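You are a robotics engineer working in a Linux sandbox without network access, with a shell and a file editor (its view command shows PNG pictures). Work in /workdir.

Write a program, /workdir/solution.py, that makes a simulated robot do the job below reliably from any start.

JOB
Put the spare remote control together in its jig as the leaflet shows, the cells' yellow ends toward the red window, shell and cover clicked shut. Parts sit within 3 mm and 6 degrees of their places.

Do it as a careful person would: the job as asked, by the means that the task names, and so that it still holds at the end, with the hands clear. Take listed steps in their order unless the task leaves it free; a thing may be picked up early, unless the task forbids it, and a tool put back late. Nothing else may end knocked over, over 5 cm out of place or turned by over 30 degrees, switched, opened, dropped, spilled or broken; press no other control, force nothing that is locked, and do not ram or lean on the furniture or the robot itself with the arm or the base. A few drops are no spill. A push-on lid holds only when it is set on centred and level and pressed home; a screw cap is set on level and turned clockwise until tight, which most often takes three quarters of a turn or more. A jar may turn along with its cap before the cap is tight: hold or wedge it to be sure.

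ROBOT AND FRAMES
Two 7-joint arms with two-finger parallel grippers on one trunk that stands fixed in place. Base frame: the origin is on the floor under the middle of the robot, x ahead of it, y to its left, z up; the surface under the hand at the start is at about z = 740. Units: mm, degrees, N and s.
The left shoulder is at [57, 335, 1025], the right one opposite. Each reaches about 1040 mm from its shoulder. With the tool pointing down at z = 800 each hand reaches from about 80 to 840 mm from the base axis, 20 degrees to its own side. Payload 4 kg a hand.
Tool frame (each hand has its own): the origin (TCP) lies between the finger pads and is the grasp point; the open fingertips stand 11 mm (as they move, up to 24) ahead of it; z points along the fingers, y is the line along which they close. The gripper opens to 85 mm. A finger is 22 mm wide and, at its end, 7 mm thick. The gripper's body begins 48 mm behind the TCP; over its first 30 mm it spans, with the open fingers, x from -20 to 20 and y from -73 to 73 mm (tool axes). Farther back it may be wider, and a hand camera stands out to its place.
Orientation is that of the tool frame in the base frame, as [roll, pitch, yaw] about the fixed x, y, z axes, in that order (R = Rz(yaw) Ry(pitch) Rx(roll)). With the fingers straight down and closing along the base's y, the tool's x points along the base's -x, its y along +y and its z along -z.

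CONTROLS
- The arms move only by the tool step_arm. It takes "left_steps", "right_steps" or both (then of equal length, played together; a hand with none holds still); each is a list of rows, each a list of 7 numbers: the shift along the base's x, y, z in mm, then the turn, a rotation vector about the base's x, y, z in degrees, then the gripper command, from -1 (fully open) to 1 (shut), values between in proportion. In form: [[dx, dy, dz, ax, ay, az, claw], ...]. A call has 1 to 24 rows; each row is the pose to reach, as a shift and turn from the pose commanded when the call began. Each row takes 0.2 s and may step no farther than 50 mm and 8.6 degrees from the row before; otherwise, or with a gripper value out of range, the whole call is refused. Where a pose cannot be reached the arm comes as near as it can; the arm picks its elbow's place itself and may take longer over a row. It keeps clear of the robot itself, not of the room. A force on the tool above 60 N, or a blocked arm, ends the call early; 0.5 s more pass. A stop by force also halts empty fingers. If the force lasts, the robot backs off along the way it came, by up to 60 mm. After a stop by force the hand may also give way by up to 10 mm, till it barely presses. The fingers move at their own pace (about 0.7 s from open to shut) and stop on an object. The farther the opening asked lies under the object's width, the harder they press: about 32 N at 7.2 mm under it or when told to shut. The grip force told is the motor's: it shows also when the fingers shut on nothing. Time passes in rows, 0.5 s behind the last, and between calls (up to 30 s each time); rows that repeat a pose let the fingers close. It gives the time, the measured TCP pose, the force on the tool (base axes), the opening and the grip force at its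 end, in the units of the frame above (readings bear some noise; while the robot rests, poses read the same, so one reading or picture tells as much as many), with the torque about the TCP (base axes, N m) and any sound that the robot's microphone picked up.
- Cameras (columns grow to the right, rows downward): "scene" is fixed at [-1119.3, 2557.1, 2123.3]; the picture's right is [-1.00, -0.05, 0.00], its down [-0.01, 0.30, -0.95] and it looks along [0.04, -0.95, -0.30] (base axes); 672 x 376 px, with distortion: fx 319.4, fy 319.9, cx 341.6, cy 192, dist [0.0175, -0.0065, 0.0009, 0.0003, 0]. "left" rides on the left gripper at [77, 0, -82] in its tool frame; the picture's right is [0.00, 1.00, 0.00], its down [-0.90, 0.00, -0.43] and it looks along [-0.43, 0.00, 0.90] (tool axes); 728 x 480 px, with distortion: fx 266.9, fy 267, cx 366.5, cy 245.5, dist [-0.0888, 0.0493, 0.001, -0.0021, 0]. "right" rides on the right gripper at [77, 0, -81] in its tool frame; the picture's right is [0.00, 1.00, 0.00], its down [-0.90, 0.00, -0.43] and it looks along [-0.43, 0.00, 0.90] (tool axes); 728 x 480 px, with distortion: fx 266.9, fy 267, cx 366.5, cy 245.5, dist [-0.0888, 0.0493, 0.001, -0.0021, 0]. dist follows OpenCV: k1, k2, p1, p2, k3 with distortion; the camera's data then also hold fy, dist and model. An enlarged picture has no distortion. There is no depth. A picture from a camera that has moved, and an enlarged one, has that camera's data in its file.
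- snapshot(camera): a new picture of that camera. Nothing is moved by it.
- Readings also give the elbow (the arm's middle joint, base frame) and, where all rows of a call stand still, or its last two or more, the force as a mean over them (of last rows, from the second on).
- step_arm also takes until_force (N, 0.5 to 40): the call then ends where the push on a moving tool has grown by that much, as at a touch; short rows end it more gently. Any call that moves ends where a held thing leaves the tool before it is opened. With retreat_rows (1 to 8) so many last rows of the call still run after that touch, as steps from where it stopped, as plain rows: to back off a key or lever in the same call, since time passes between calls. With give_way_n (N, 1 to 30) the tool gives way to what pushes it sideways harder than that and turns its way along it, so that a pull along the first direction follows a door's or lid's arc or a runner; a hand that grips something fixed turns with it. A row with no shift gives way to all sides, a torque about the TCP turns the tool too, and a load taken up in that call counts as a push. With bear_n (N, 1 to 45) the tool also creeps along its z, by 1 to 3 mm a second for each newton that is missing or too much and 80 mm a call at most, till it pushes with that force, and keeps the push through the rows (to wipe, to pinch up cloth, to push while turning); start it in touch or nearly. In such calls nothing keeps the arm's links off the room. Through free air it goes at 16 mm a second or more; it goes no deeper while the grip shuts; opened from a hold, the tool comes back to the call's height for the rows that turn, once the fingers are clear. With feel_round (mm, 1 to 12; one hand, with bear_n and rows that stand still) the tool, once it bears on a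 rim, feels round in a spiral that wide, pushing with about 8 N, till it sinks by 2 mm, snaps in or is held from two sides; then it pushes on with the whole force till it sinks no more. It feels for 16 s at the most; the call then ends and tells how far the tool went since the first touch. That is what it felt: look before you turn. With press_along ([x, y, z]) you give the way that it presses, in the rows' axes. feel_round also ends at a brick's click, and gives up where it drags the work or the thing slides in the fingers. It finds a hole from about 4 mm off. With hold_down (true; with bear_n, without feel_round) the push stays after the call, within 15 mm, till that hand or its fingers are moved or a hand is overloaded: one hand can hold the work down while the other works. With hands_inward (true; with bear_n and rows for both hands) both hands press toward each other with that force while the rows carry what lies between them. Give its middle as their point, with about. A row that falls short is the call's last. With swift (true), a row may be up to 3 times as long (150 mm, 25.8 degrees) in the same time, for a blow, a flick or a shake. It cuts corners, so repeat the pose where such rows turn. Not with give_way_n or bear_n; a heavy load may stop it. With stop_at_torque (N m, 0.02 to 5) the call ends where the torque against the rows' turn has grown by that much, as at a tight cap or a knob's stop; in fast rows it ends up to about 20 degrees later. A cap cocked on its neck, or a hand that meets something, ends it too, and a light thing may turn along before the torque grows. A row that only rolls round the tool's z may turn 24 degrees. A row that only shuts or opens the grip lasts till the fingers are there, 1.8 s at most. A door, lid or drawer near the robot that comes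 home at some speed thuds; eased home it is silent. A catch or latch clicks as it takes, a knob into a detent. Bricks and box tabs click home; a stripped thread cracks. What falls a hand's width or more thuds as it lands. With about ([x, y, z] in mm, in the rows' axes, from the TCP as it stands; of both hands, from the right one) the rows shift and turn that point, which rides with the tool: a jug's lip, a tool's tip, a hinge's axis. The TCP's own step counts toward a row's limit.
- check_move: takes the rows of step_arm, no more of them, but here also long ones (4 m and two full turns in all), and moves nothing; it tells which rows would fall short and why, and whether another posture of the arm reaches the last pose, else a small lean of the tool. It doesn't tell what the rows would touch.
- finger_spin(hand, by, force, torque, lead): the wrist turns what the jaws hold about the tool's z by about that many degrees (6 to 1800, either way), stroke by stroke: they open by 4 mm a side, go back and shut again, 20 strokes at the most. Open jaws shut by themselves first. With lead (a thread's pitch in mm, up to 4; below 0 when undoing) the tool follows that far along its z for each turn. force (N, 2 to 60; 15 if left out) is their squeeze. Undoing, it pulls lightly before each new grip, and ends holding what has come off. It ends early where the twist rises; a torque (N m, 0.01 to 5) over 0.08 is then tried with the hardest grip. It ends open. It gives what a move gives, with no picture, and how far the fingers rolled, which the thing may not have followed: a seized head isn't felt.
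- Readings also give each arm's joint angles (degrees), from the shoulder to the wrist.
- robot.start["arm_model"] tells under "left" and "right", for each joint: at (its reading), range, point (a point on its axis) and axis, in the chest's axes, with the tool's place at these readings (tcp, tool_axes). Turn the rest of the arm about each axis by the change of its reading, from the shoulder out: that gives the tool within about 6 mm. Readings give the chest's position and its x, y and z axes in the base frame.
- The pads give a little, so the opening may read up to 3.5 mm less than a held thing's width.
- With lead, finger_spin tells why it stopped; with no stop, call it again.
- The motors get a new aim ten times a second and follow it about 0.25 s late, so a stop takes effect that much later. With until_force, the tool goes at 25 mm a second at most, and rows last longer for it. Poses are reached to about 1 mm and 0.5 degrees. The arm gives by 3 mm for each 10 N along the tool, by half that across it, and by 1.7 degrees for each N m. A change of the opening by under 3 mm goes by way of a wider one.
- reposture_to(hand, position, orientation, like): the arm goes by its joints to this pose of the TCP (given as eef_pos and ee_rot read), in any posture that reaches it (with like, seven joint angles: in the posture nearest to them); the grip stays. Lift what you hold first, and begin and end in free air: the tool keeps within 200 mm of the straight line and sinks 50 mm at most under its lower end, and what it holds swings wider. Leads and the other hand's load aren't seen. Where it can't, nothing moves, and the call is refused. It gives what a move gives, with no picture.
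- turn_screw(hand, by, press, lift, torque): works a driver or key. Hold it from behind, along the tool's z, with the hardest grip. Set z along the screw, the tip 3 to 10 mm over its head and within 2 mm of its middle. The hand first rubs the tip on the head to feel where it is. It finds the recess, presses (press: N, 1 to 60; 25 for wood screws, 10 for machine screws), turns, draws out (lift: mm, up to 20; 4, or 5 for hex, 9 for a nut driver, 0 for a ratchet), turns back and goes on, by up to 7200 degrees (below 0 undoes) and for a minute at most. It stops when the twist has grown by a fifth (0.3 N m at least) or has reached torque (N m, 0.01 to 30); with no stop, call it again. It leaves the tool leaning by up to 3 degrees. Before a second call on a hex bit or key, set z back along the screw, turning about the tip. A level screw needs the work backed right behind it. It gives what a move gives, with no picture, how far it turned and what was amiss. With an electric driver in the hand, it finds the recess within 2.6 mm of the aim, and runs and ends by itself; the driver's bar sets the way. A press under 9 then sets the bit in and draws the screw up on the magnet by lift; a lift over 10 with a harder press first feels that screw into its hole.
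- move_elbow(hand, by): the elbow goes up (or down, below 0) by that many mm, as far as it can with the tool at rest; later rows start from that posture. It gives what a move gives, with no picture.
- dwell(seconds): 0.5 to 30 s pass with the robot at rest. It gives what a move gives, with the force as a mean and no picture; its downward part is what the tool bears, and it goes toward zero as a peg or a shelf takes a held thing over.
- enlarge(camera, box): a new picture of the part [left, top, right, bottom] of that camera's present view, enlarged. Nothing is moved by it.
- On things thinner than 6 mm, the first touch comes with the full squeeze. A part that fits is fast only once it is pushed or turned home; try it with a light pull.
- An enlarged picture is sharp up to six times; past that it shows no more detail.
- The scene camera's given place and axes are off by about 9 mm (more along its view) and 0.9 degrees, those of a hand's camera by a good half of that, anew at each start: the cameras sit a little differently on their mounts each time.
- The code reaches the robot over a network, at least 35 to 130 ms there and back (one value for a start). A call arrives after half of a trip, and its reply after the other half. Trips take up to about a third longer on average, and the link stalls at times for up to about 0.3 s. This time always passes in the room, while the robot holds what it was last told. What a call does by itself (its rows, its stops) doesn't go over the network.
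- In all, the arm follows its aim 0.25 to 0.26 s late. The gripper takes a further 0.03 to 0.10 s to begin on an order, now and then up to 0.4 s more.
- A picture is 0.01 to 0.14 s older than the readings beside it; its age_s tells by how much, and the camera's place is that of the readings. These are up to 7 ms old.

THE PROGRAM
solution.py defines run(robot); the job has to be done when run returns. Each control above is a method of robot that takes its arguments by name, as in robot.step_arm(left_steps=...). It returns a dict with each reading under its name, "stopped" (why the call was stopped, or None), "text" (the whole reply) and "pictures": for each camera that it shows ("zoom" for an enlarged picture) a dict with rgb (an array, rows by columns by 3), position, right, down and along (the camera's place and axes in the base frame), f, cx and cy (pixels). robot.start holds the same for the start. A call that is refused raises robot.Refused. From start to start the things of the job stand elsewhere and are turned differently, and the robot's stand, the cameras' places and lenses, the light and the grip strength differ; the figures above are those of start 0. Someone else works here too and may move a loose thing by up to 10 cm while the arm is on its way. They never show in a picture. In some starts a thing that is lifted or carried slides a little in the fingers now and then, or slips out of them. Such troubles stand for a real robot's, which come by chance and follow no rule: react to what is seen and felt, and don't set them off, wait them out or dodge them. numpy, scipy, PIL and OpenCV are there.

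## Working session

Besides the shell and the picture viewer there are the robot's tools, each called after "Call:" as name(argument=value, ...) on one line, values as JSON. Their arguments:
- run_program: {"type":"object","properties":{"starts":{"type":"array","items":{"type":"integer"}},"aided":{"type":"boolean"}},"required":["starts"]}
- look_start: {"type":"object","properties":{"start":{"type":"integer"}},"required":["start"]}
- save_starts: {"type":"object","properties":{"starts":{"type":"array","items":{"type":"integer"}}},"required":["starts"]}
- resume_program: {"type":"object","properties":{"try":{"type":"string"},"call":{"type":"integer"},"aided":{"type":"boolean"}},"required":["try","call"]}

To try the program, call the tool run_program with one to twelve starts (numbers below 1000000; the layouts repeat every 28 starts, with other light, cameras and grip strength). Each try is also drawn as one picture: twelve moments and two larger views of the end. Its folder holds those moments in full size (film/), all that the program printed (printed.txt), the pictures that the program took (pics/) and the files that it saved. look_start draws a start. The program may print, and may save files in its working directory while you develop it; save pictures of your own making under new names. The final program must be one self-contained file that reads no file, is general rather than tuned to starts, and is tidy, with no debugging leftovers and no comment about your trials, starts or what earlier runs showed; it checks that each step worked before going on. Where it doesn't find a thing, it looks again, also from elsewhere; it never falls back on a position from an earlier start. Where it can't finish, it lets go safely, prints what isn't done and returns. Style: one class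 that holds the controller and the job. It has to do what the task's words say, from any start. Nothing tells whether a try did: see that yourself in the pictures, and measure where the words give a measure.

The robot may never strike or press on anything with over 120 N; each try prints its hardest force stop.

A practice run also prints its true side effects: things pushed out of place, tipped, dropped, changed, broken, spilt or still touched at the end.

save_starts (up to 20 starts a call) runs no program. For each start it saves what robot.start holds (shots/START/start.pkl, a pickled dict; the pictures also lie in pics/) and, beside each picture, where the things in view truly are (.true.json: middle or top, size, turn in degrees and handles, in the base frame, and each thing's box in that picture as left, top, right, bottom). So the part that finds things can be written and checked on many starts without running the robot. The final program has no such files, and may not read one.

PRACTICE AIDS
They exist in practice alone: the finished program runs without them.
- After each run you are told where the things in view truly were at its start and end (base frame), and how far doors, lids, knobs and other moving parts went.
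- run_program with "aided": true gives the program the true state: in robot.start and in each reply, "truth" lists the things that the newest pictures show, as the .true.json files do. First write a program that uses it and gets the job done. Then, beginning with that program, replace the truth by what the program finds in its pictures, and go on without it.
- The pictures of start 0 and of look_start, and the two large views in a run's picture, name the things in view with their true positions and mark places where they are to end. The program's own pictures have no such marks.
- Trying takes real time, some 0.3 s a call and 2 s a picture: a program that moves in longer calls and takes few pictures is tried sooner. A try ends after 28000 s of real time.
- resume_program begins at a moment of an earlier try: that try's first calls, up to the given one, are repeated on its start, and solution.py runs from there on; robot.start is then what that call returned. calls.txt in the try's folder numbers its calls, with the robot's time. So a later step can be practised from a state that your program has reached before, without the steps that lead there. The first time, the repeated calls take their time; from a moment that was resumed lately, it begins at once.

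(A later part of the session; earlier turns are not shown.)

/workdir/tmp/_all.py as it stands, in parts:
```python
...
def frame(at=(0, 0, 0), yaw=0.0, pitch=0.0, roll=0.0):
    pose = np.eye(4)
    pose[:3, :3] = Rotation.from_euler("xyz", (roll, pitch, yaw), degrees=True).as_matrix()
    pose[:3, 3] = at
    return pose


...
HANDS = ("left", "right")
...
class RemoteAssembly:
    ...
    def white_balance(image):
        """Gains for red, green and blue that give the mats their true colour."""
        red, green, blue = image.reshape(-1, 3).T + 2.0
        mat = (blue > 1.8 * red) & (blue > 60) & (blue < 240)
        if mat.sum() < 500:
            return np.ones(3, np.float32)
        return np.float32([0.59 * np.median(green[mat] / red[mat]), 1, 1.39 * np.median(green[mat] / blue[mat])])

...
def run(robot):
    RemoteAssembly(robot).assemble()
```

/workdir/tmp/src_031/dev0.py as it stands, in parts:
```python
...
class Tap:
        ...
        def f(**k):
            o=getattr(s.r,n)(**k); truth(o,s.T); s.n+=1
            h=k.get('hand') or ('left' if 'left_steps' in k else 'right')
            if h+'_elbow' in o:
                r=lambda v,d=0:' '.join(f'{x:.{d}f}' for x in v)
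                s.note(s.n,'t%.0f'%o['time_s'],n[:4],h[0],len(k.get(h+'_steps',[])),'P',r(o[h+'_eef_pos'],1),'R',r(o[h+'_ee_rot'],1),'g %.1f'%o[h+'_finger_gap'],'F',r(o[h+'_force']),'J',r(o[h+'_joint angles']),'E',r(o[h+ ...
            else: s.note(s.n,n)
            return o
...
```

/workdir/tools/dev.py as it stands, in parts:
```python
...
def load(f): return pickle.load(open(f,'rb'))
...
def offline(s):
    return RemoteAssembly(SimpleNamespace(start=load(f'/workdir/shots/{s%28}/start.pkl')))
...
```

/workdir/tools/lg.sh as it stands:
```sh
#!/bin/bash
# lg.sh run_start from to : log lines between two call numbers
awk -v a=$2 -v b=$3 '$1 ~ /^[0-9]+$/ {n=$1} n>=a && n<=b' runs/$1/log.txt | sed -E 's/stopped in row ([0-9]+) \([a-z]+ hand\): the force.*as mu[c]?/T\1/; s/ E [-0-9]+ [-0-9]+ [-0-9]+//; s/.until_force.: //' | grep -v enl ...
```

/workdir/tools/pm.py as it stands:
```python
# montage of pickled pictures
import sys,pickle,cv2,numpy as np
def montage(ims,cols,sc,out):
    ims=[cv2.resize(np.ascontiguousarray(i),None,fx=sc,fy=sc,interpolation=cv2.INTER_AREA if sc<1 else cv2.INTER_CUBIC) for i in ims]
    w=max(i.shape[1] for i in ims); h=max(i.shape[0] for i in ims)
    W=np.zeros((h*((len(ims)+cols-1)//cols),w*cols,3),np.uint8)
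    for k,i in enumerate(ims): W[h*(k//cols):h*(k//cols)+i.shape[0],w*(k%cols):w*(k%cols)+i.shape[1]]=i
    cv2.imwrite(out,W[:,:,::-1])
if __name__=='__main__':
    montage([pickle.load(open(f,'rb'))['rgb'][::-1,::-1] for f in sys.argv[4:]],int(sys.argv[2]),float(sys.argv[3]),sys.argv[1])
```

```bash
cd /workdir; cat runs/032_start111/log.txt | cut -c1-220; tools/lg.sh 030_start52 465 505; tools/lg.sh 029_start44 420 460
```

```text
1 snapshot
2 t1134 repo l 0 P 360.0 446.1 940.4 R 180.0 0.1 -37.6 g 85.4 F 1 0 0 J -24 10 -2 117 1 53 58 E 125 359 1439  
3 t1137 step l 12 P 533.4 120.9 861.7 R -178.8 -6.3 -77.9 g 0.1 F -9 35 10 J 10 38 -18 92 9 47 49 E 312 290 1360  
## refused 1
4 t1138 step l 1 P 532.5 120.7 861.9 R -178.9 -6.3 -77.7 g 0.1 F -10 34 10 J 10 38 -18 92 8 47 48 E 312 290 1360  
5 t1140 step l 17 P 531.6 119.7 854.4 R -178.8 -8.7 -77.9 g 0.1 F 0 1 0 J 8 38 -19 94 8 44 50 E 315 301 1360 {'until_force': 8} stopped in row 9 (left hand): the force on the tool changed by as much
6 t1142 step l 3 P 530.8 122.1 832.4 R -178.9 -7.1 -77.8 g 0.1 F 0 1 -0 J 9 40 -18 95 9 42 49 E 326 292 1351  
## press cover [8] 45.7 0
7 snapshot
8 t1143 step l 4 P 563.6 64.0 835.4 R -178.0 -6.0 -85.5 g 0.1 F -8 26 5 J 15 45 -18 82 12 50 50 E 348 257 1322  
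## refused 1
9 t1144 step l 1 P 563.1 63.9 835.3 R -178.1 -6.1 -85.4 g 0.1 F -7 26 5 J 15 45 -18 82 12 50 50 E 348 257 1322  
10 t1146 step l 17 P 563.7 61.9 834.0 R -177.8 -7.4 -85.6 g 0.1 F 0 1 1 J 14 45 -19 83 11 48 51 E 350 260 1323 {'until_force': 3} stopped in row 4 (left hand): the force on the tool changed by as much
11 t1147 step l 1 P 563.7 63.3 830.6 R -178.1 -6.4 -85.5 g 0.1 F 0 0 0 J 15 46 -18 82 12 49 51 E 350 257 1322  
## press cover [3 35] 25.5 0
12 snapshot
465 t1104 step l 8 P 580.9 109.9 802.7 R 179.6 0.5 90.0 g 52.1 F 0 1 1 J 26 48 5 80 -5 52 -109 {4} T6h
## down cover [0 0] 0.0 [0.5 -0.3 4.4 0.5 -1.6 -0.0]
466 t1105 step l 1 P 581.0 110.3 807.0 R 179.6 0.5 90.0 g 52.1 F 0 0 0 J 26 48 5 80 -5 52 -109  
467 t1106 step l 1 P 581.3 109.3 806.6 R -179.7 -1.0 90.0 g 52.1 F 1 -1 0 J 26 49 6 78 -5 54 -110  
468 t1107 step l 3 P 581.8 109.4 806.6 R -179.8 -0.9 90.0 g 52.1 F 0 0 -0 J 26 49 6 78 -5 54 -110  
## miss [-0.4 -0.6 0.7] 77.7
469 t1108 step l 2 P 582.0 109.6 807.5 R -178.9 0.1 90.0 g 52.1 F 0 0 -0 J 25 49 5 77 -6 55 -109  
470 t1109 step l 2 P 582.3 109.3 807.7 R -178.4 0.2 90.0 g 52.1 F 0 0 -0 J 25 49 5 76 -6 56 -108  
471 t1110 step l 2 P 582.2 109.3 807.5 R -178.4 0.2 90.0 g 52.1 F -0 -0 -1 J 25 49 5 76 -6 56 -108  
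472 t1112 step l 8 P 581.9 108.5 805.6 R -178.7 0.4 90.1 g 52.1 F -0 0 1 J 25 49 5 77 -6 55 -108 {4} T5h
## down cover [1 0] 0.0 [1.9 0.0 7.3 -1.2 -1.5 0.1]
473 t1114 step l 1 P 581.3 108.4 806.7 R -178.2 0.5 90.1 g 52.1 F 0 0 0 J 25 49 5 76 -6 56 -108  
474 t1114 step l 1 P 580.9 111.3 807.2 R -179.3 -0.9 90.1 g 52.1 F 0 -0 0 J 26 49 6 78 -5 55 -110  
475 t1116 step l 3 P 581.0 111.3 807.1 R -179.3 -0.9 90.1 g 52.1 F 1 0 -0 J 26 49 6 78 -5 55 -110  
## miss [0.4 -0.5 0.2] 77.6
476 t1117 step l 2 P 580.7 110.8 806.8 R 178.8 -0.1 90.2 g 52.1 F 0 -0 0 J 26 48 6 80 -5 51 -109  
477 t1118 step l 2 P 580.9 110.8 805.8 R 178.9 -1.1 90.2 g 52.1 F 0 -0 -0 J 27 48 7 80 -4 52 -110  
478 t1120 step l 7 P 581.3 111.4 802.3 R 178.9 -1.1 90.2 g 52.1 F -1 -0 2 J 27 48 7 80 -4 52 -110 {4} T7h
## down cover [-1 0] 0.0 [-1.6 0.4 4.0 1.2 0.0 0.2]
479 t1121 step l 1 P 581.0 111.6 806.6 R 178.9 -1.1 90.2 g 52.1 F -0 -0 -1 J 27 48 7 80 -4 52 -110  
480 t1122 step l 1 P 580.4 109.4 817.5 R -179.8 -1.0 90.1 g 52.1 F -1 -0 -1 J 27 48 6 78 -5 56 -110  
## held cover [1.5 -0.3 0.0 0.2 0.5 -0.2] 0.92 [1.5 -0.4 0.0 0.3 0.4 -0.3] 0.92 52.1
482 t1124 step l 3 P 580.7 110.8 805.7 R -179.8 0.5 90.1 g 52.1 F -1 -0 0 J 26 48 6 79 -6 53 -108  
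483 t1125 step l 3 P 580.4 110.7 806.8 R -179.9 0.5 90.1 g 52.1 F -0 -0 -0 J 26 48 6 79 -6 53 -108  
## miss [1.1 0.5 0.5] 79.1
484 t1126 step l 3 P 581.3 112.1 808.0 R -179.9 0.5 90.1 g 52.1 F 0 0 0 J 25 48 6 79 -6 53 -108  
## miss [0.2 -0.9 -0.7] 78.9
485 t1128 step l 3 P 581.2 110.9 806.7 R -179.9 0.5 90.1 g 52.1 F -1 0 -0 J 26 48 6 79 -6 53 -108  
## miss [0.3 0.3 0.6] 78.9
486 t1129 step l 2 P 582.0 111.1 806.7 R 179.6 0.0 90.1 g 52.1 F 0 0 -1 J 26 48 6 79 -6 53 -109  
487 t1130 step l 2 P 581.6 111.2 806.4 R -178.8 0.1 90.1 g 52.1 F -0 -1 0 J 25 49 6 77 -6 55 -108  
488 t1131 step l 2 P 581.5 110.7 806.4 R -179.7 0.8 90.0 g 52.1 F 0 -0 -0 J 25 48 5 79 -6 53 -108  
489 t1133 step l 7 P 582.7 111.7 802.4 R -179.6 0.8 90.0 g 52.1 F 0 1 -0 J 25 49 6 79 -6 53 -108 {4} T6h
## down cover [0 0] 0.0 [-0.4 1.1 4.1 -0.2 -0.2 -0.1]
490 t1134 step l 1 P 582.3 110.6 807.0 R -179.7 0.8 90.0 g 52.1 F 0 -1 -1 J 25 48 6 79 -6 53 -108  
491 t1135 step l 1 P 581.9 109.5 806.8 R 179.9 0.2 90.0 g 52.1 F -0 0 -0 J 26 48 6 79 -6 53 -108  
492 t1136 step l 3 P 581.3 110.6 807.1 R 179.9 0.3 90.0 g 52.1 F 1 -1 0 J 26 48 6 79 -6 53 -108  
## miss [1.2 0.6 0.2] 79.1
493 t1138 step l 3 P 581.9 111.7 808.0 R 179.8 0.3 90.0 g 52.1 F -1 0 0 J 26 48 6 79 -6 53 -108  
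## miss [0.6 -0.5 -0.7] 79.0
494 t1139 step l 2 P 582.7 111.9 807.7 R 178.7 1.9 90.5 g 52.1 F 1 -0 0 J 25 47 5 81 -7 50 -108  
495 t1140 step l 2 P 582.4 111.3 807.0 R -179.2 2.1 90.0 g 52.1 F 0 -0 1 J 24 48 5 78 -7 54 -106  
496 t1141 step l 2 P 582.6 111.6 807.7 R 179.7 0.7 90.0 g 52.1 F 0 -0 -0 J 26 48 6 79 -6 52 -108  
497 t1143 step l 8 P 582.9 111.3 802.7 R 179.7 0.7 90.0 g 52.1 F 0 -1 1 J 26 48 6 79 -6 52 -108 {4} T7h
## down cover [0 1] 0.0 [-0.0 1.5 4.4 0.5 -0.1 -0.1]
498 t1144 step l 1 P 582.9 111.4 807.3 R 179.7 0.7 90.0 g 52.1 F 0 0 0 J 26 48 6 79 -6 52 -108  
499 t1145 step l 1 P 580.9 111.2 806.9 R -179.8 0.7 90.5 g 52.1 F 0 -1 -1 J 26 48 6 79 -6 53 -108  
500 t1146 step l 3 P 581.1 111.2 806.9 R -179.8 0.7 90.5 g 52.1 F -0 -0 0 J 26 48 6 79 -6 53 -108  
## miss [-0.6 0.0 0.4] 79.1
501 t1147 step l 2 P 580.2 112.0 807.3 R -178.5 0.4 90.0 g 52.1 F 0 -0 -1 J 25 49 6 77 -6 55 -108  
502 t1148 step l 2 P 580.5 111.6 807.4 R 179.6 2.0 90.3 g 52.1 F -0 1 0 J 25 47 5 80 -7 51 -107  
503 t1151 step l 8 P 580.3 111.4 798.1 R 179.8 1.7 90.3 g 52.1 F 0 -0 3 J 25 48 5 80 -7 51 -107 {4}  heard: snap
## down cover [0 -1] 0.0 [0.3 -1.1 -0.2 0.4 -1.1 0.2]
504 t1153 step l 4 P 580.8 111.7 797.0 R 179.2 2.1 90.3 g 58.0 F 1 1 0 J 25 48 5 81 -7 49 -107  
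505 t1154 step l 4 P 580.7 111.3 831.2 R 179.2 2.1 90.2 g 58.0 F 0 0 -0 J 25 45 6 80 -7 54 -107  
## held cover [-0.2 0.1 -0.0 0.1 -0.2 -0.2] 0.80 [1.0 0.3 -0.8 0.1 0.7 -0.1] 0.95 52.2
421 t2612 step l 3 P 582.9 159.2 812.1 R -179.4 0.5 -89.8 g 52.2 F 0 1 5 J 22 46 7 83 -5 51 76  
422 t2614 step l 3 P 582.7 158.8 812.1 R -179.4 0.4 -89.9 g 52.2 F 1 0 5 J 22 46 6 83 -5 51 76  
## miss [-2.2 0.1 -3.6] 82.9
423 t2615 step l 3 P 581.0 158.5 812.1 R -179.4 0.4 -89.9 g 52.2 F 0 2 6 J 22 46 6 83 -5 51 76  
## miss [-0.5 0.4 -3.6] 83.2
424 t2616 step l 3 P 581.0 158.4 811.9 R -179.3 0.3 -89.9 g 52.2 F 0 2 7 J 22 46 6 83 -5 51 76  
## miss [-0.5 0.5 -3.4] 83.4
425 t2617 step l 3 P 582.7 157.7 811.7 R -179.1 0.4 -89.8 g 52.2 F 0 2 8 J 22 46 7 83 -5 51 75  
426 t2618 step l 2 P 583.2 156.7 812.4 R 179.8 1.6 -89.5 g 52.2 F 1 -1 9 J 23 47 7 81 -5 53 74  
427 t2619 step l 2 P 583.1 157.0 812.4 R 179.8 1.7 -89.0 g 52.2 F 2 0 10 J 23 47 7 81 -5 53 74  
428 t2620 step l 2 P 583.1 157.1 812.4 R 179.7 1.7 -88.6 g 52.2 F 1 -1 9 J 23 47 8 81 -5 53 74  
429 t2621 step l 10 P 585.0 157.3 812.3 R -179.9 1.7 -88.5 g 52.2 F 1 -0 2 J 23 47 8 81 -5 53 73 {4} T3h
## down cover [0 0] 0.0 [1.1 4.4 12.9 -0.0 1.1 1.4]
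430 t2622 step l 1 P 587.1 157.7 811.0 R -179.5 1.7 -88.4 g 52.2 F 1 1 6 J 23 47 8 81 -5 52 73  
431 t2623 step l 1 P 582.5 157.7 811.9 R -179.3 0.5 -89.6 g 52.2 F 1 1 7 J 22 46 6 83 -5 51 75  
432 t2624 step l 3 P 581.5 157.1 811.9 R -179.4 0.5 -89.6 g 52.2 F 0 1 6 J 22 46 6 83 -5 51 75  
## miss [-1.0 0.8 -3.4] 83.1
433 t2625 step l 3 P 581.6 157.4 811.7 R -179.2 0.3 -89.7 g 52.2 F 1 -1 7 J 22 46 6 83 -5 51 75  
## miss [-1.1 0.5 -3.2] 83.4
434 t2626 step l 3 P 580.4 157.2 811.7 R -179.0 0.3 -89.7 g 52.2 F 1 -0 9 J 22 46 6 84 -5 50 75  
## miss [0.1 0.7 -3.2] 83.8
435 t2627 step l 3 P 580.3 157.4 811.6 R -178.9 0.2 -89.7 g 52.2 F 2 0 11 J 22 45 6 84 -5 50 75  
436 t2628 step l 2 P 580.5 157.5 812.1 R -179.4 1.6 -90.0 g 52.2 F 1 -2 10 J 23 46 7 83 -4 52 74  
437 t2630 step l 10 P 582.9 158.2 812.2 R -179.0 1.4 -90.0 g 52.2 F -0 0 2 J 23 46 7 83 -4 51 74 {4} T4h
## down cover [1 0] 0.0 [0.3 2.8 12.7 0.9 0.8 -0.2]
438 t2630 step l 1 P 585.1 158.0 811.1 R -178.4 1.3 -89.8 g 52.2 F 2 -0 5 J 23 46 7 83 -4 50 74  
439 t2631 step l 1 P 583.2 158.6 811.6 R -179.3 0.4 -89.9 g 52.2 F -0 -1 8 J 22 46 6 83 -5 51 75  
440 t2632 step l 3 P 581.8 158.9 811.6 R -179.4 0.5 -89.9 g 52.2 F 1 0 7 J 22 46 6 83 -5 51 75  
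## miss [-1.3 1.0 -3.1] 83.2
441 t2634 step l 3 P 580.8 159.1 811.9 R -179.2 0.4 -89.9 g 52.2 F 0 -1 8 J 22 46 6 84 -5 50 75  
## miss [-0.3 0.8 -3.4] 83.6
442 t2635 step l 3 P 581.2 160.3 811.6 R -179.1 0.3 -90.0 g 52.2 F 1 -1 9 J 22 46 6 84 -5 50 76  
## miss [-0.7 -0.4 -3.1] 83.8
443 t2636 step l 3 P 580.9 160.6 811.4 R -179.0 0.3 -89.9 g 52.2 F 1 -2 10 J 22 45 6 84 -5 50 75  
444 t2637 step l 2 P 581.1 161.6 811.8 R 179.5 -1.1 -89.9 g 52.2 F 1 -0 10 J 20 46 5 83 -6 52 77  
445 t2638 step l 2 P 580.2 161.3 811.9 R 179.6 -1.0 -89.9 g 52.2 F 2 -0 11 J 20 46 5 83 -6 52 77  
446 t2639 step l 2 P 579.9 161.7 811.6 R -179.5 -1.4 -89.9 g 52.2 F 1 -0 10 J 20 45 5 84 -6 50 77  
447 t2640 step l 10 P 580.3 162.9 811.7 R -179.4 -1.3 -89.7 g 52.2 F -0 1 3 J 20 45 5 84 -6 50 77 {4} T3h
## down cover [-1 0] 0.0 [-3.3 -0.0 12.2 0.5 -1.9 0.2]
448 t2641 step l 1 P 582.1 162.5 811.3 R -179.0 -1.5 -89.7 g 52.2 F 0 1 8 J 20 45 4 85 -6 49 77  
449 t2642 step l 2 P 581.6 158.8 816.3 R -179.9 0.8 -89.7 g 52.2 F 0 0 0 J 22 46 6 82 -4 52 75  
## held cover [-0.2 0.2 -0.0 0.0 0.2 -0.1] 0.95 [0.7 0.3 -0.4 0.2 1.4 0.1] 0.95 52.2
451 t2643 step l 3 P 581.0 159.5 806.8 R -179.8 0.2 -90.2 g 52.2 F -0 -0 0 J 21 46 5 83 -4 51 76  
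452 t2644 step l 3 P 581.0 159.4 807.1 R -179.8 0.2 -90.2 g 52.2 F -0 -0 -0 J 21 46 5 83 -4 51 76  
## miss [-0.5 0.9 0.6] 83.1
453 t2645 step l 3 P 580.0 160.5 807.2 R -179.8 0.2 -90.2 g 52.2 F -0 1 -1 J 21 46 5 83 -4 51 76  
## miss [0.5 -0.2 0.5] 83.4
454 t2646 step l 2 P 579.9 160.4 807.9 R -179.1 -0.6 -90.2 g 52.2 F -0 -0 -1 J 20 46 5 84 -5 49 76  
455 t2648 step l 8 P 579.6 159.8 799.1 R -179.2 -0.4 -90.2 g 52.2 F -1 -1 1 J 21 46 5 85 -5 48 76 {4} T8h heard: snap
## down cover [0 0] 0.0 [0.7 -0.6 0.4 0.8 -0.5 -0.3]
456 t2650 step l 4 P 579.8 160.3 799.2 R -179.2 -0.4 -90.2 g 58.3 F -1 -1 0 J 21 46 5 85 -5 48 76  
457 t2652 step l 4 P 580.6 161.0 834.2 R -179.2 -0.4 -90.2 g 58.3 F 1 0 -0 J 20 43 5 83 -4 53 76  
458 t2656 step l 18 P 580.5 161.1 806.9 R -179.6 -0.3 -89.9 g 0.0 F 0 0 1 J 20 46 4 84 -4 50 75 {8} T18
459 t2657 step l 3 P 580.0 161.0 832.0 R -179.6 -0.4 -89.9 g 0.0 F -1 -1 0 J 20 44 4 83 -4 53 75  
## press cover [8] -0.5 4
460 t2658 step l 1 P 584.4 161.4 846.7 R 179.8 0.0 -98.1 g 85.0 F 0 0 0 J 19 44 2 80 -2 57 82  
```

```bash
cd /workdir; cat src/d_see.py; cat tools/dev.py; cat runs/031_start111/pics/526_zoom.json
```

```text
    # ------------------------------------------------------------------ seeing

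    def shoot(self, hand, points=None, box=(0, 0, 1, 1)):
        """An enlarged picture from a hand's camera that takes in these points, or this share of its view."""
        lens, tool = self.lens[hand], self.tool(hand)
        size = np.array(lens["rgb"].shape[1::-1], float)
        box = np.tile(size, 2) * box
        if points is not None:
            local = apply(inv(tool @ self.mount[hand]), points)
            rays = local[:, :2] / np.maximum(local[:, 2:], 20)
            pixels = np.clip(rays * lens["f"] + (lens["cx"], lens["cy"]), 0, size)
            half = size * np.clip((np.ptp(pixels, axis=0) / size).max(), 1 / 6, 0.8) / 2
            middle = np.clip((pixels.min(0) + pixels.max(0)) / 2, half, size - half)
            box = np.r_[middle - half, middle + half]
        zoom = self.robot.enlarge(camera=hand, box=box.tolist())["pictures"]["zoom"]
        image = cv2.GaussianBlur(zoom["rgb"].astype(np.float32), (0, 0), 0.8) * self.balance[hand]
        return SimpleNamespace(hand=hand, tool=tool, gap=self.gap(hand), image=image, maps={},
                               f=zoom["f"], centre=np.array([zoom["cx"], zoom["cy"]]))

    @staticmethod
    def white_balance(image):
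        """Gains for red, green and blue that give the mats their true colour."""
        red, green, blue = image.reshape(-1, 3).T + 2.0
        mat = (blue > 1.8 * red) & (blue > 60) & (blue < 240)
        if mat.sum() < 500:
            return np.ones(3, np.float32)
        return np.float32([0.59 * np.median(green[mat] / red[mat]), 1, 1.39 * np.median(green[mat] / blue[mat])])

    def camera(self, picture):
        return picture.tool @ self.mount[picture.hand]

    def project(self, picture, points, camera=None):
        local = apply(inv(self.camera(picture) if camera is None else camera), points)
        return local[..., :2] / np.maximum(local[..., 2:], 5) * picture.f + picture.centre

    def unproject(self, picture, pixels, height):
        camera = self.camera(picture)
        rays = np.c_[(pixels - picture.centre) / picture.f, np.ones(len(pixels))] @ camera[:3, :3].T
        return camera[:3, 3] + rays * (height - camera[2, 3]) / np.minimum(rays[:, 2:], -0.05)

    def covered(self, picture, pose, boxes, margin=0.0):
        """The part of a picture that these boxes cover."""
        mask = np.zeros(picture.image.shape[:2], np.uint8)
        for corners in corners_of(np.array(boxes) + np.tile((-margin, margin), 3)):
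            pixels = self.project(picture, apply(pose, corners))
            cv2.fillConvexPoly(mask, cv2.convexHull(np.clip(pixels, -2e4, 2e4).astype(np.int32)), 1)
        return mask > 0

    def finger_boxes(self, gap):
        inner, tip = gap / 2, self.tip(gap)
        return np.array(both_boxes([(-11, 11, inner, inner + 7, tip - 37.5, tip),
                                    (-8, 8, inner, inner + 13, tip - 45, tip - 8),
                                    (-20, 20, min(inner, 10), inner + 31, -75, tip - 40)]))

    def colour(self, picture, name):
        """A map of how far each pixel has this colour."""
        if name not in picture.maps:
            logs = np.log(picture.image + 2)
            warmth, pink = logs[..., 0] - logs[..., 2], logs[..., 0] + logs[..., 2] - 2 * logs[..., 1]
            if name == "open":
                shade = ~self.covered(picture, picture.tool, self.finger_boxes(picture.gap), 2.5)
                shade[[0, -1]] = shade[:, [0, -1]] = False
            elif name == "light":
                shade = logs.mean(2)
            elif name == "busy":
                shade = np.clip(2 * self.blurred(picture, abs(self.edges(picture)), 1.5) - 0.1, 0, 1)
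            elif name == "plain":
                shade = 1 - self.colour(picture, "busy")
            elif name == "brass":    # it mirrors the ground, and only adds its own tint
                tint = warmth - pink - self.ground(picture, warmth - pink)
                shade = np.clip(np.minimum(tint / 0.5 - 0.3, -pink / 0.1 - 1.2), 0, 1)
            elif name == "steel":    # greyer than the ground, or brighter if that is grey too
                ground, light = abs(self.ground(picture, warmth)), logs.mean(2) - 3.5
                excess = np.where(ground > 0.3, ground - abs(warmth), (light - self.ground(picture, light)) / 3)
                shade = np.clip(excess / 0.1 - 0.5, 0, 1) * np.clip(pink / 0.1 + 3.5, 0, 1)
            else:
                low, high, least, most = COLOURS[name]
                inside = np.min([warmth - low, high - warmth, pink - least, most - pink], axis=0)
                shade = np.clip(0.5 + inside / 0.12, 0, 1)
            picture.maps[name] = shade.astype(np.float32)
        return picture.maps[name]

    def pixel_size(self, picture):
        return (self.camera(picture)[2, 3] - self.table) / picture.f

    def ground(self, picture, shade):
        """A map without its small things: the usual value within some 17 mm of each pixel."""
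        scale = min(1, self.pixel_size(picture))
        small = cv2.resize(shade, None, fx=scale, fy=scale, interpolation=cv2.INTER_AREA)
        usual = cv2.medianBlur(np.clip((small + 2) * 60, 0, 255).astype(np.uint8), 35)
        return cv2.resize(usual / 60 - 2, shade.shape[::-1])

    @staticmethod
    def edges(picture):
        """A picture's edges, each as a complex number of twice its direction."""
        if "edges" not in picture.maps:
            level = cv2.blur(picture.image.mean(2), (7, 7))[..., None] + 25
            across, down = [cv2.Sobel(picture.image, cv2.CV_32F, *way) / (4 * level) for way in ((1, 0), (0, 1))]
            edges = ((across + 1j * down) ** 2).sum(2) + 1e-9
            thin = cv2.Canny(np.int16(1000 * across), np.int16(1000 * down), 20, 30, L2gradient=True) > 0
            picture.maps["edges"] = edges * thin * np.clip((abs(edges) ** 0.5 - 0.03) / 0.1, 0, 1) / abs(edges)
        return picture.maps["edges"]

    def blurred(self, picture, lines, blur):
        """Blurs a map of thin lines by so many mm, keeping their height."""
        width = max(1, blur / self.pixel_size(picture))
        return 2.5 * width * cv2.GaussianBlur(np.float32(lines), (0, 0), width)

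    def edge_map(self, picture, blur):
        """The blurred edges; where they crowd they count no more than a single one."""
        if blur not in picture.maps:
            edges = self.edges(picture)
            real, imag, crowd = [self.blurred(picture, part, blur) for part in (edges.real, edges.imag, abs(edges))]
            picture.maps[blur] = (real + 1j * imag) / np.maximum(crowd, 1)
        return picture.maps[blur]

    @staticmethod
    def facing(model, pose, eye):
        """The turn that makes a round thing's model face the eye."""
        _, y, z = apply(inv(pose), eye)
        return frame(roll=np.degrees(np.arctan2(-y, z)) if model.round else 0)

    def trust(self, picture, poses):
        """How much a picture counts for each pose: less, if it was taken from afar."""
        return np.minimum(1, 420 / norm(poses[:, :3, 3] - self.camera(picture)[:3, 3], axis=1, keepdims=True)) ** 5

    def agreement(self, model, poses, pictures, blanks, close=False):
        """How well the colours in these pictures agree with each pose of a thing; about 1 at best.

        Close poses are much alike, so that it is known which of the thing's surroundings it covers.
        """
        score, contrast = np.zeros(len(poses)), np.zeros(len(poses))
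        for colour, weight, points in model.patches:
            total, count = np.zeros(len(poses)), np.zeros(len(poses))
            for picture, blank in zip(pictures, blanks):
                eye, local = self.camera(picture)[:3, 3], points
                if close:
                    local = apply(self.facing(model, poses[0], eye), points)
                    if weight < 0 and len(points) > 40 and not model.round:
                        local = local[~crossed(model.boxes, local, apply(inv(poses[0]), eye), 0.5, True)]
                places = placed(poses, local)
                limit = np.array(blank.shape[::-1]) - 1
                x, y = np.clip(self.project(picture, places) + 0.5, 0, limit).astype(int).transpose(2, 0, 1)
                blanked = blank[y, x] > (places[..., 2] + 1) * (weight > 0)
                seen = self.colour(picture, "open")[y, x] * ~(blanked & model.level) * self.trust(picture, poses)
                total += (self.colour(picture, colour)[y, x] * seen * (~blanked | (colour == "light"))).sum(1)
                count += seen.sum(1)
            if colour == "light":
                contrast += weight * total / np.where(count > 0, count, np.nan)
            else:
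                missing = np.maximum(0, (0.8 if weight > 0 else 0.2) * len(points) - count)
                score += weight * (total + missing * (weight < 0)) / (count + missing)
        return score + 0.3 * np.tanh(np.nan_to_num(contrast))

    def edge_agreement(self, model, poses, pictures, blanks, blur, count=120):
        """The share of a thing's edges that these pictures show, for each pose."""
        every, total, seen = len(model.points) // count + 1, 0, 0
        for picture, blank in zip(pictures, blanks):
            local = inv(self.camera(picture)) @ poses
            points = placed(local, model.points[::every])
            ways = placed(local, model.ways[::every]) - local[:, None, :3, 3]
            rays = points[..., :2] / np.maximum(points[..., 2:], 5)
            ways = (ways[..., :2] - rays * ways[..., 2:]) @ (1, 1j) + 1e-9
            limit = np.array(blank.shape[::-1]) - 1
            x, y = np.clip(rays * picture.f + picture.centre + 0.5, 0, limit).astype(int).transpose(2, 0, 1)
            match = np.clip(-(self.edge_map(picture, blur)[y, x] * ways.conj() / ways).real, -0.2, 0.9)
            shown = self.colour(picture, "open")[y, x] * self.trust(picture, poses)
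            total, seen = total + (match * shown * (blank[y, x] < np.inf)).sum(1), seen + shown.sum(1)
        return total / np.maximum(seen, 0.8 * len(model.points[::every]))

    def polish(self, model, pose, pictures, blanks, rise=0.0):
        """Improves a rough pose by trying out ever smaller changes."""
        random = np.random.default_rng(0)
        reach = 1 / model.size
        sizes = np.array([4, 4, 4, 3, 4, 3 + 250 * reach]) * (1, 1, *[not model.level] * 3, 1)
        sizes[2:5] *= 1 if len(pictures) > 1 else 0.3
        sizes[2:4] = sizes[2] + rise, sizes[3] * (not model.round)
        for _ in range(10):
            steps = random.normal(size=(120, 6)) * sizes
            steps[0] = 0
            poses = pose @ twists(steps)
            scores = self.agreement(model, poses, pictures, blanks, True)
            lean = np.degrees(np.arccos(np.minimum(poses[:, 2, 2], 1)))
            best = np.argsort(1e-4 * lean ** 2 - scores)[:12]
            pose = pose @ twist(steps[best].mean(0))
            sizes = 0.5 * sizes + 0.5 * np.sqrt((steps[best] ** 2).mean(0))
        return self.agreement(model, pose[None], pictures, blanks, True)[0], pose

    def guesses(self, model, picture, blank, heights, near, radius):
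        """Poses of a thing that agree with one picture: level ones, or those in which it rests on these heights."""
        colour, _, points = model.patches[0]
        anchor = points[norm(points - points.mean(0), axis=1).argmin()]
        rows, columns = np.nonzero(self.colour(picture, colour) * self.colour(picture, "open") * (blank < np.inf) > 0.5)
        bases = np.maximum(self.table + model.base, blank[rows, columns, None] - model.low[2])
        seeds = self.unproject(picture, np.c_[columns, rows], bases + anchor[2])
        seeds = seeds[(norm(seeds - self.camera(picture)[:3, 3], axis=1) < 520)
                      & (seeds[:, 1] > self.bench[0]) & (seeds[:, 1] < self.bench[1] - 80)
                      & (norm(seeds[:, :2] - near[:2], axis=1) < radius + norm(anchor))]
        seeds = seeds[np.unique(np.round(seeds[:, :2] / min(2 + model.size / 35, 7)) @ (1, 1e4), return_index=True)[1]]
        if not len(seeds):
            return []
        yaws = np.arange(0, 360, np.clip(900 / model.size, 3, 12))
        turns = np.array([frame(yaw=yaw) @ frame(-anchor) for yaw in yaws])
        poses = np.tile(turns, (len(seeds), 1, 1))
        poses[:, :3, 3] += np.repeat(seeds, len(turns), axis=0)
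        if heights is not None:
            poses = np.vstack([self.rested(model, some, heights) for some in batches(poses)])
        scores = self.likeness(model, poses, [picture], [blank], None, 3.0, 25)
        poses = poses[np.argsort(-scores)[:min(5000, (scores > 0.2).sum())]]
        return list(distinct(model, poses, 4 + model.size / 15, 400))

    def likeness(self, model, poses, pictures, blanks, heights, blur, count):
        """How well colours, edges and heights agree with each pose, going by about so many points."""
        patches = [(colour, weight, points[::len(points) // count + 1]) for colour, weight, points in model.patches]
        sparse = SimpleNamespace(level=model.level, patches=patches)
        return np.concatenate([self.agreement(sparse, some, pictures, blanks) / 2 - self.unrest(model, some, heights)
                               + self.edge_agreement(model, some, pictures, blanks, blur, 2 * count)
                               for some in batches(poses)])

    def height_map(self, others):
        """A function that gives the height of the bench, or of these things on it, at some points."""
        corner, grid = np.array([0, -1000]), np.full((2000, 1500), self.table, np.float32)
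        tops = [apply(pose, corners[[1, 3, 7, 5]])
                for name, pose in others.items() for corners in corners_of(MODELS[name].boxes)]
        for top in sorted(tops, key=lambda top: top[:, 2].mean()):
            cv2.fillConvexPoly(grid, np.int32(top[:, :2] - corner + 0.5), top[:, 2].mean())
        return lambda points: grid.T[tuple(np.clip(points[..., :2] - corner + 0.5, 0, (1499, 1999)).astype(int).T)].T

    @staticmethod
    def rested(model, poses, heights):
        """These level poses, each tipped and moved up or down till the thing lies as low as it can."""
        half = (model.high - model.low)[:2] / 2 - 1
        spots = spread(-half[0], half[0], -half[1], half[1], 0, step=5)[:, :2]
        poses = poses @ frame(np.r_[model.middle[:2], model.low[2]])
        ground, slopes = heights(placed(poses, np.pad(spots, ((0, 0), (0, 1))))), np.zeros((len(poses), 2))
        for rise in 8 * 0.8 ** np.arange(16):
            first = spots[(ground - slopes @ spots.T).argmax(1)] / half
            slopes += rise * first / (half + 5) / (0.3 + (first ** 2).sum(1, keepdims=True))
        poses[:, 2, 3] = (ground - slopes @ spots.T).max(1)
        tips = np.c_[np.zeros((len(poses), 3)), 60 * slopes[:, ::-1].clip(-0.9, 0.9) * (1, -1), np.zeros(len(poses))]
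        return poses @ twists(tips) @ frame(-np.r_[model.middle[:2], model.low[2]])

    @staticmethod
    def unrest(model, poses, heights):
        """A penalty for poses that lean, hover over these heights or sink into them."""
        leaning = np.interp(np.degrees(np.arccos(poses[:, 2, 2].clip(-1, 1))), (0, 10, 44, 70), (0, 0.06, 0.06, 1))
        if heights is None:
            return leaning
        points = placed(poses, model.bulk[::len(model.bulk) // 150 + 1])
        gaps = points[..., 2] - heights(points)
        return leaning + np.minimum(0.2, np.clip(-gaps - 1, 0, 3).mean(1) / 3 + np.maximum(0, gaps.min(1) - 2) / 30)

    def climb(self, model, poses, pictures, blanks, heights, count, radius):
        """Lets each pose take the best of some random steps, again and again, while the worse ones drop out."""
        random = np.random.default_rng(0)
        tipping = 0 if model.level else 0.4 if heights is None else 1
        swing = np.degrees(2 / (model.high - model.low + 15)[[1, 0, 0]])
        sizes = np.r_[1, 1, not model.level, swing * (tipping * (not model.round), tipping, 1)]
        apart = np.clip(max(model.size / 12, radius / 8), 6, 22)
        for size, keep in zip((0, 4, 4, 3, 3, 3, 2, 2, 1.5, 1, 1), (300, 200, 150, 100, 60, 40, 30, 20, 15, 0, 0)):
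            steps = random.normal(size=(len(poses), 2500 // len(poses) + 1, 6)) * sizes * size
            steps *= random.random(steps.shape) < 0.6
            steps[:, 0] = 0
            trials = poses[:, None] @ twists(steps)
            scores = self.likeness(model, np.vstack(trials), pictures, blanks, heights, 3.0 if keep > 30 else 1.5, 50)
            scores = scores.reshape(len(poses), -1)
            poses = trials[np.arange(len(poses)), scores.argmax(1)][np.argsort(-scores.max(1))]
            poses = distinct(model, poses, apart, max(keep, count))
        return poses

    def blank(self, picture, others, beneath):
        """A map of the height up to which other things explain each pixel: any, unless they may lie beneath."""
        tops = np.zeros(picture.image.shape[:2])
        for name, pose in others.items():
            for box, corners in zip(MODELS[name].boxes, corners_of(MODELS[name].boxes)):
                mask = self.covered(picture, pose, [box], 1.5)
                tops[mask] = np.maximum(tops[mask], apply(pose, corners)[:, 2].max() if name in beneath else np.inf)
        return tops

    def search(self, name, pictures, others, near=np.zeros(3), radius=np.inf, count=3, dropped=False):
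        """The likeliest places of a thing in these pictures, the best first.

        The other things are blanked out. A dropped part may lie on top of them, or have fallen over.
        """
        heights = self.height_map(others) if dropped else None
        others = {other: pose for other, pose in others.items() if name in MATS or other not in MATS}
        alike = {other: pose for other, pose in others.items() if name in GREY + MATS or other not in GREY}
        beneath = [other for other in others if dropped and other != "leaflet" and MODELS[other] is not MODELS[name]]
        blanks = [self.blank(picture, alike, beneath) for picture in pictures]
        covers, finds = [(pose, MODELS[other].boxes) for other, pose in others.items()], []
        for model in [MODELS[name]] + FALLEN.get(name, []) * dropped:
            poses = [guess for picture, blank in zip(pictures, blanks)
                     for guess in self.guesses(model, picture, blank, heights, near, radius)]
            for pose in self.climb(model, np.array(poses), pictures, blanks, heights, count, radius) if poses else ():
                find = max((self.measure(model, pose @ frame(yaw=turn), pictures, blanks, covers, heights)
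                            for turn in model.turns), key=lambda find: find.score)
                finds.append(find)
        return sorted(finds, key=lambda find: -find.score)

    def measure(self, model, pose, pictures, blanks, covers, heights):
        """Brings a rough pose to fit the edges, and scores it by these and by the colours."""
        doubt = np.array([3.0, 3, *[0.03 if model.level else 3] * 3, 3])
        doubt[3] *= 0.01 if model.round else 1
        find = self.fit(model, pose, pictures, doubt, covers=covers)
        colours = self.agreement(model, find.pose[None], pictures, blanks, True)[0]
        score = (colours + find.quality) / 2 - self.unrest(model, find.pose[None], heights)[0]
        return SimpleNamespace(pose=find.pose @ model.stance, score=score, colours=colours, quality=find.quality)

    def edges_in_view(self, model, pose, picture, camera, covers):
        """The model's edge points that the picture shows, where they should be, and their directions there."""
        turn = self.facing(model, pose, camera[:3, 3])
        local, ways = apply(turn, model.points), model.ways @ turn[:3, :3].T
        points = apply(pose, local)
        pixels = self.project(picture, points, camera)
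        seen = ((pixels > 4) & (pixels < np.array(picture.image.shape[1::-1]) - 5)).all(1)
        solids = [(picture.tool, self.finger_boxes(picture.gap), 1.0)] + [(p, b, -0.25) for p, b in covers]
        for place, boxes, margin in solids + [(pose, model.boxes, -0.25)] * (not model.round):
            seen &= ~crossed(boxes, apply(inv(place), points), apply(inv(place), camera[:3, 3]), margin)
        ways = self.project(picture, apply(pose, local + 0.1 * ways), camera) - pixels
        return local[seen], pixels[seen], ways[seen] / (norm(ways[seen], axis=1, keepdims=True) + 1e-9)

    def find_edges(self, picture, pixels, ways, reach, tint=None):
        """Seeks an edge across each direction. Gives the normals, the places found and their weights."""
        normals = ways[:, ::-1] * (1, -1)
        steps = np.arange(-int(2 * reach) - 4, int(2 * reach) + 5) / 2
        lines = (pixels[:, None] + steps[:, None] * normals[:, None]).astype(np.float32)
        image = np.dstack([40 * cv2.blur(self.colour(picture, tint), (3, 3))] * 2) if tint else picture.image
        shades = np.mean([cv2.remap(image, lines + (aside * ways[:, None]).astype(np.float32), None,
                                    cv2.INTER_LINEAR, borderMode=cv2.BORDER_REPLICATE) for aside in (-2, 0, 2)], 0)
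        slope = norm(shades[:, 4:] - shades[:, :-4], axis=2) / (shades.mean((1, 2))[:, None] + 25)
        before, at, after, steps = slope[:, :-2], slope[:, 1:-1], slope[:, 2:], steps[3:-3]
        merit = ((at > before) & (at >= after)) * np.minimum(at, 0.35) * np.exp(-(steps / reach) ** 2)
        best = np.arange(len(pixels)), merit.argmax(1)
        offset = steps[best[1]] + (before - after)[best] / (4 * np.minimum((before - 2 * at + after)[best], -1e-9))
        weights = np.clip((at[best] - 0.03) / 0.12, 0, 1) * (merit[best] > 0)
        return normals, pixels + normals * np.where(weights > 0, offset, 0)[:, None], weights

    def fit(self, model, pose, pictures, doubt=(5,) * 6, mount_doubt=(1e-4,) * 6, covers=(),
            reaches=(10, 7, 5, 4, 3, 2.5, 2)):
        """Fits a thing's edges to the pictures, and the camera's mount as far as that is in doubt."""
        change, stiffness = np.zeros(12), 1 / np.r_[doubt, mount_doubt] ** 2

        def misses(change):
            place, shift = pose @ twist(change[:6]), twist(change[6:])
            return np.concatenate([((self.project(picture, apply(place, local), self.camera(picture) @ shift)
                                     - found) * normals).sum(1) for picture, local, normals, found, _ in marks])

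        for reach in reaches:
            marks = []
            for picture in pictures:
                camera = self.camera(picture) @ twist(change[6:])
                local, pixels, ways = self.edges_in_view(model, pose @ twist(change[:6]), picture, camera, covers)
                if len(local):
                    marks.append((picture, local, *self.find_edges(picture, pixels, ways, reach, model.tint)))
            if not marks:
                return SimpleNamespace(pose=pose, mount=np.eye(4), quality=0.0)
            strength, miss, step = np.concatenate([mark[4] for mark in marks]), misses(change), np.zeros(12)
            slopes = np.column_stack([(misses(change + 0.01 * unit) - miss) / 0.01 for unit in np.eye(12)])
            for _ in range(5):
                weighted = slopes.T * strength / (4 + (8 * (miss + slopes @ step) / reach) ** 2)
                step = -np.linalg.solve(weighted @ slopes + np.diag(stiffness), weighted @ miss + stiffness * change)
            change += step
        return SimpleNamespace(pose=pose @ twist(change[:6]), mount=twist(change[6:]),
                               quality=np.mean(strength * (abs(misses(change)) < 1.2)))

"""offline helpers that use the final-style sources"""
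import sys,glob,pickle,json,os
sys.path.insert(0,'/workdir/tools')
from pm import montage
for f in sorted(glob.glob('/workdir/src/[a-h]_*.py')): pass
_src=''.join(open(f).read() for f in sorted(glob.glob('/workdir/src/[a-h]_*.py')))
open('/workdir/tmp/_all.py','w').write(_src)
exec(compile(_src,'/workdir/tmp/_all.py','exec'))
np.set_printoptions(precision=2,suppress=True,linewidth=200)
def load(f): return pickle.load(open(f,'rb'))
def pics_of(f): return [SimpleNamespace(**dict(d,maps={},image=(d['image'] if d['image'].ndim==3 else cv2.imdecode(d['image'],1)).astype(np.float32))) for d in load(f)]
def truths(s):
    th={}
    for c in ('scene','left','right'):
        for t in json.load(open(f'/workdir/shots/{s%28}/pics/000_{c}.true.json'))['things']:
            th[(t['name'],tuple(t['centre']))]=t
    return [t for k,t in sorted(th.items())]
def offline(s):
    return RemoteAssembly(SimpleNamespace(start=load(f'/workdir/shots/{s%28}/start.pkl')))
def ortho(p,C,x0,x1,y0,y1,z,s=1):
    X,Y=np.meshgrid(np.arange(x1,x0,-1/s),np.arange(y1,y0,-1/s),indexing='ij')
    L=apply(inv(C),np.stack([X,Y,X*0+z],-1))
    uv=(L[...,:2]/np.maximum(L[...,2:],1)*p.f+p.centre).astype(np.float32)
    return cv2.remap(p.image,uv,None,cv2.INTER_LINEAR)

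exec(open('/workdir/src/dev0.py').read())
def show(T): return f"{T[:3,3]} ypr {Rotation.from_matrix(T[:3,:3]).as_euler('ZYX',degrees=True)}"
def setup(s,run='011',cal=True):
    D=f'/workdir/runs/{run}_start{s}/'; c=offline(s); c.mount=load(D+'mount.pkl'); c.D=D
    for h in HANDS: c.balance[h]=c.white_balance(np.vstack([p.image.reshape(-1,3) for p in pics_of(D+'survey.pkl') if p.hand==h]))
    if cal: c.mount,c.jig=load(D+'cal.pkl')
    def pics(n):
        if not os.path.exists(D+n+'.pkl'): return []
        P=pics_of(D+n+'.pkl')
        if run=='011':
            for p in P: p.image=p.image*c.balance[p.hand]
        return P
    c.pics=pics
    return c
def draw(c,m,T,p,gamma=.6,covers=()):
    im=(255*np.clip(p.image/np.percentile(p.image,99.5),0,1)**gamma).astype(np.uint8).copy()
    for u in c.edges_in_view(m,T,p,c.camera(p),covers)[1]: cv2.circle(im,(int(u[0]*16),int(u[1]*16)),16,(255,0,255),-1,cv2.LINE_AA,4)
    return im
S11=(0,3,4,5,9,12,16,20,21,22,26,27)
ALL=[('011',s) for s in (0,3,5,9,20,21,22,26,27)]+[('012',s) for s in (1,4,10,12,16,19,23)]
def rect(c,p,T,xr,yr,z,s,gamma=0.6,grid=10,axes=(0,1,2),flatten=False):
    xs=np.arange(xr[0],xr[1],1/s); ys=np.arange(yr[1],yr[0],-1/s)
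    X,Y=np.meshgrid(xs,ys); P=np.zeros(X.shape+(3,)); P[...,axes[0]]=X; P[...,axes[1]]=Y; P[...,axes[2]]=z
    im=cv2.remap(p.image.astype(np.float32),c.project(p,apply(T,P)).astype(np.float32),None,cv2.INTER_CUBIC)
    if flatten: im=im/(cv2.GaussianBlur(im.mean(2),(0,0),8*s)[...,None]+5)
    im=(255*np.clip(im/np.percentile(im,99),0,1)**gamma).astype(np.uint8)
    for x in range(int(np.ceil(xr[0])),int(xr[1])+1):
        u=min(int(round((x-xr[0])*s)),im.shape[1]-1)
        if x%grid==0: cv2.putText(im,str(x),(u-8,22),0,0.35,(255,255,0)); im[::6,u]=(255,255,0)
        if s>=6: im[:8 if x%5==0 else 4,u]=(255,0,0)
    for y in range(int(np.ceil(yr[0])),int(yr[1])+1):
        v=min(int(round((yr[1]-y)*s)),im.shape[0]-1)
        if y%grid==0: cv2.putText(im,str(y),(10,v+4),0,0.35,(255,255,0)); im[v,::6]=(255,255,0)
        if s>=6: im[v,:8 if y%5==0 else 4]=(255,0,0)
    return im
def report(m,cases,R=4,minlen=4):
    """cases: (c,T,pics); per-line offsets"""
    rows={}
    ids=np.concatenate([[i]*max(1,int(norm(np.subtract(b,a))/2.5)) for i,(a,b) in enumerate(m.lines)])
    for c,T,pics in cases:
        for p in pics:
            C=c.camera(p); X,uv,t=c.edges_in_view(m,T,p,C,())
            if len(X)==0: continue
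            F=c.facing(m,T,C[:3,3]); idx=norm(apply(inv(F),X)[:,None]-m.points,axis=2).argmin(1)
            n,q,w=c.find_edges(p,uv,t,R); off=((q-uv)*n).sum(1)
            J=np.stack([((c.project(p,apply(T,X+F[:3,:3]@e*.01))-uv)*n).sum(1)/.01 for e in np.eye(3)],1)
            for a,b,o,d in zip(ids[idx],J,off,w): rows.setdefault(a,[]).append(np.r_[b,o,d])
    for a in sorted(rows):
        l=np.array(m.lines[a],float)
        if norm(l[1]-l[0])<minlen: continue
        A=np.array(rows[a]); J,o,w0=A[:,:3],A[:,3],A[:,4]; d=np.zeros(3)
        for k in range(8):
            w=w0/(1+((o-J@d)/(1 if k>1 else 3))**2); d=np.linalg.solve((J.T*w)@J+np.eye(3)*3,(J.T*w)@o)
        print('  ',' '.join(f'{u:g}' if u==v else f'{u:g}..{v:g}' for u,v in l.T.round(1)),'->',d.round(1),'n',len(o),'w %.1f'%w.mean())
{"position": [581.5, 85.8, 899.2], "right": [1.0, -0.0018, 0.0023], "down": [-0.0027, -0.9029, 0.4298], "along": [0.0013, -0.4298, -0.9029], "f": 656.2, "cx": 377.1, "cy": 106.9, "age_s": 0.043}
```

```bash
cd /workdir; cat > tools/un.py <<'E'
"""helpers to study an unaided run from its pics"""
exec(open('/workdir/tools/dev.py').read())
def unaided(run):
    s=int(run.split('start')[1]); D=f'/workdir/runs/{run}/pics/'
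    c=offline(s); c.D=D; start=c.robot.start
    for h in HANDS:
        rgb=cv2.imread(D+f'000_{h}.png')[...,::-1]; c.balance[h]=c.white_balance(rgb); j=json.load(open(D+f'000_{h}.json'))
    c.nominal=dict(c.mount)
    def pic(n,hand,gap=85):
        j=json.load(open(D+'%03d_zoom.json'%n)); C=frame(j['position']); C[:3,:3]=Rotation.from_matrix(np.column_stack([j['right'],j['down'],j['along']])).as_matrix()
        im=cv2.GaussianBlur(cv2.imread(D+'%03d_zoom.png'%n)[...,::-1].astype(np.float32),(0,0),.8)*c.balance[hand]
        return SimpleNamespace(hand=hand,tool=C@inv(c.nominal[hand]),gap=gap,image=im,maps={},f=j['f'],centre=np.array([j['cx'],j['cy']]))
    c.pic=pic
    return c
E
cat > tmp/t.py <<'E'
exec(open('/workdir/tools/un.py').read())
c=unaided('031_start111')
ns=sorted(int(f.split('/')[-1][:3]) for f in glob.glob(c.D+'*_zoom.json'))
print(ns[:24])
for n in ns[:22]+ns[-10:]:
    j=json.load(open(c.D+'%03d_zoom.json'%n)); print(n,j['position'],np.round(j['along'],2))
E
OMP_NUM_THREADS=1 python3 tmp/t.py
```

```text
[1, 6, 8, 11, 16, 18, 21, 23, 27, 30, 33, 37, 41, 45, 51, 54, 57, 60, 64, 68, 77, 80, 84, 87]
1 [382.9, -290.9, 1125.6] [ 0.43 -0.   -0.9 ]
6 [649.8, 637.4, 1072.2] [-0.01 -0.43 -0.9 ]
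8 [648.8, 426.3, 1072.1] [-0.   -0.43 -0.9 ]
11 [650.1, 217.5, 1071.0] [-0.   -0.43 -0.9 ]
16 [650.1, -381.8, 1069.4] [ 0.   -0.43 -0.9 ]
18 [648.2, -203.2, 1070.7] [ 0.   -0.43 -0.9 ]
21 [649.7, -21.8, 1071.3] [ 0.   -0.43 -0.9 ]
23 [621.9, 119.3, 1071.7] [ 0.   -0.43 -0.9 ]
27 [504.6, -33.9, 917.9] [ 0.42 -0.09 -0.9 ]
30 [582.8, 26.9, 918.1] [-0.02 -0.43 -0.9 ]
33 [655.5, -65.7, 917.5] [-0.42  0.09 -0.9 ]
37 [555.8, -54.4, 936.5] [ 0.11  0.41 -0.9 ]
41 [623.6, -205.6, 936.9] [-0.22  0.37 -0.9 ]
45 [688.0, 7.4, 1015.5] [-0.38 -0.2  -0.9 ]
51 [611.3, 17.6, 917.3] [-0.19 -0.38 -0.9 ]
54 [639.3, -97.2, 916.9] [-0.35  0.26 -0.9 ]
57 [521.8, -105.4, 917.0] [ 0.31  0.3  -0.9 ]
60 [579.4, -57.3, 934.8] [-0.    0.43 -0.9 ]
64 [493.0, -128.0, 935.2] [ 0.43 -0.01 -0.9 ]
68 [702.3, -41.2, 1017.7] [-0.43 -0.03 -0.9 ]
77 [475.9, 221.6, 904.1] [ 0.37  0.22 -0.9 ]
80 [585.3, 202.3, 906.0] [-0.29  0.32 -0.9 ]
497 [576.1, 80.6, 920.1] [-0.02 -0.43 -0.9 ]
500 [641.5, -11.1, 920.6] [-0.42  0.09 -0.9 ]
505 [621.5, -234.7, 896.4] [ 0.35 -0.25 -0.9 ]
509 [729.5, -222.6, 897.0] [-0.31 -0.3  -0.9 ]
512 [722.0, -327.2, 896.5] [-0.25  0.35 -0.9 ]
515 [594.9, -252.1, 878.2] [ 0.5  -0.12 -0.86]
522 [598.3, -251.6, 878.9] [ 0.5  -0.12 -0.86]
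526 [581.5, 85.8, 899.2] [ 0.   -0.43 -0.9 ]
540 [577.4, 78.3, 923.0] [ 0.02 -0.43 -0.9 ]
543 [648.8, 3.8, 922.4] [-0.43  0.05 -0.9 ]
```

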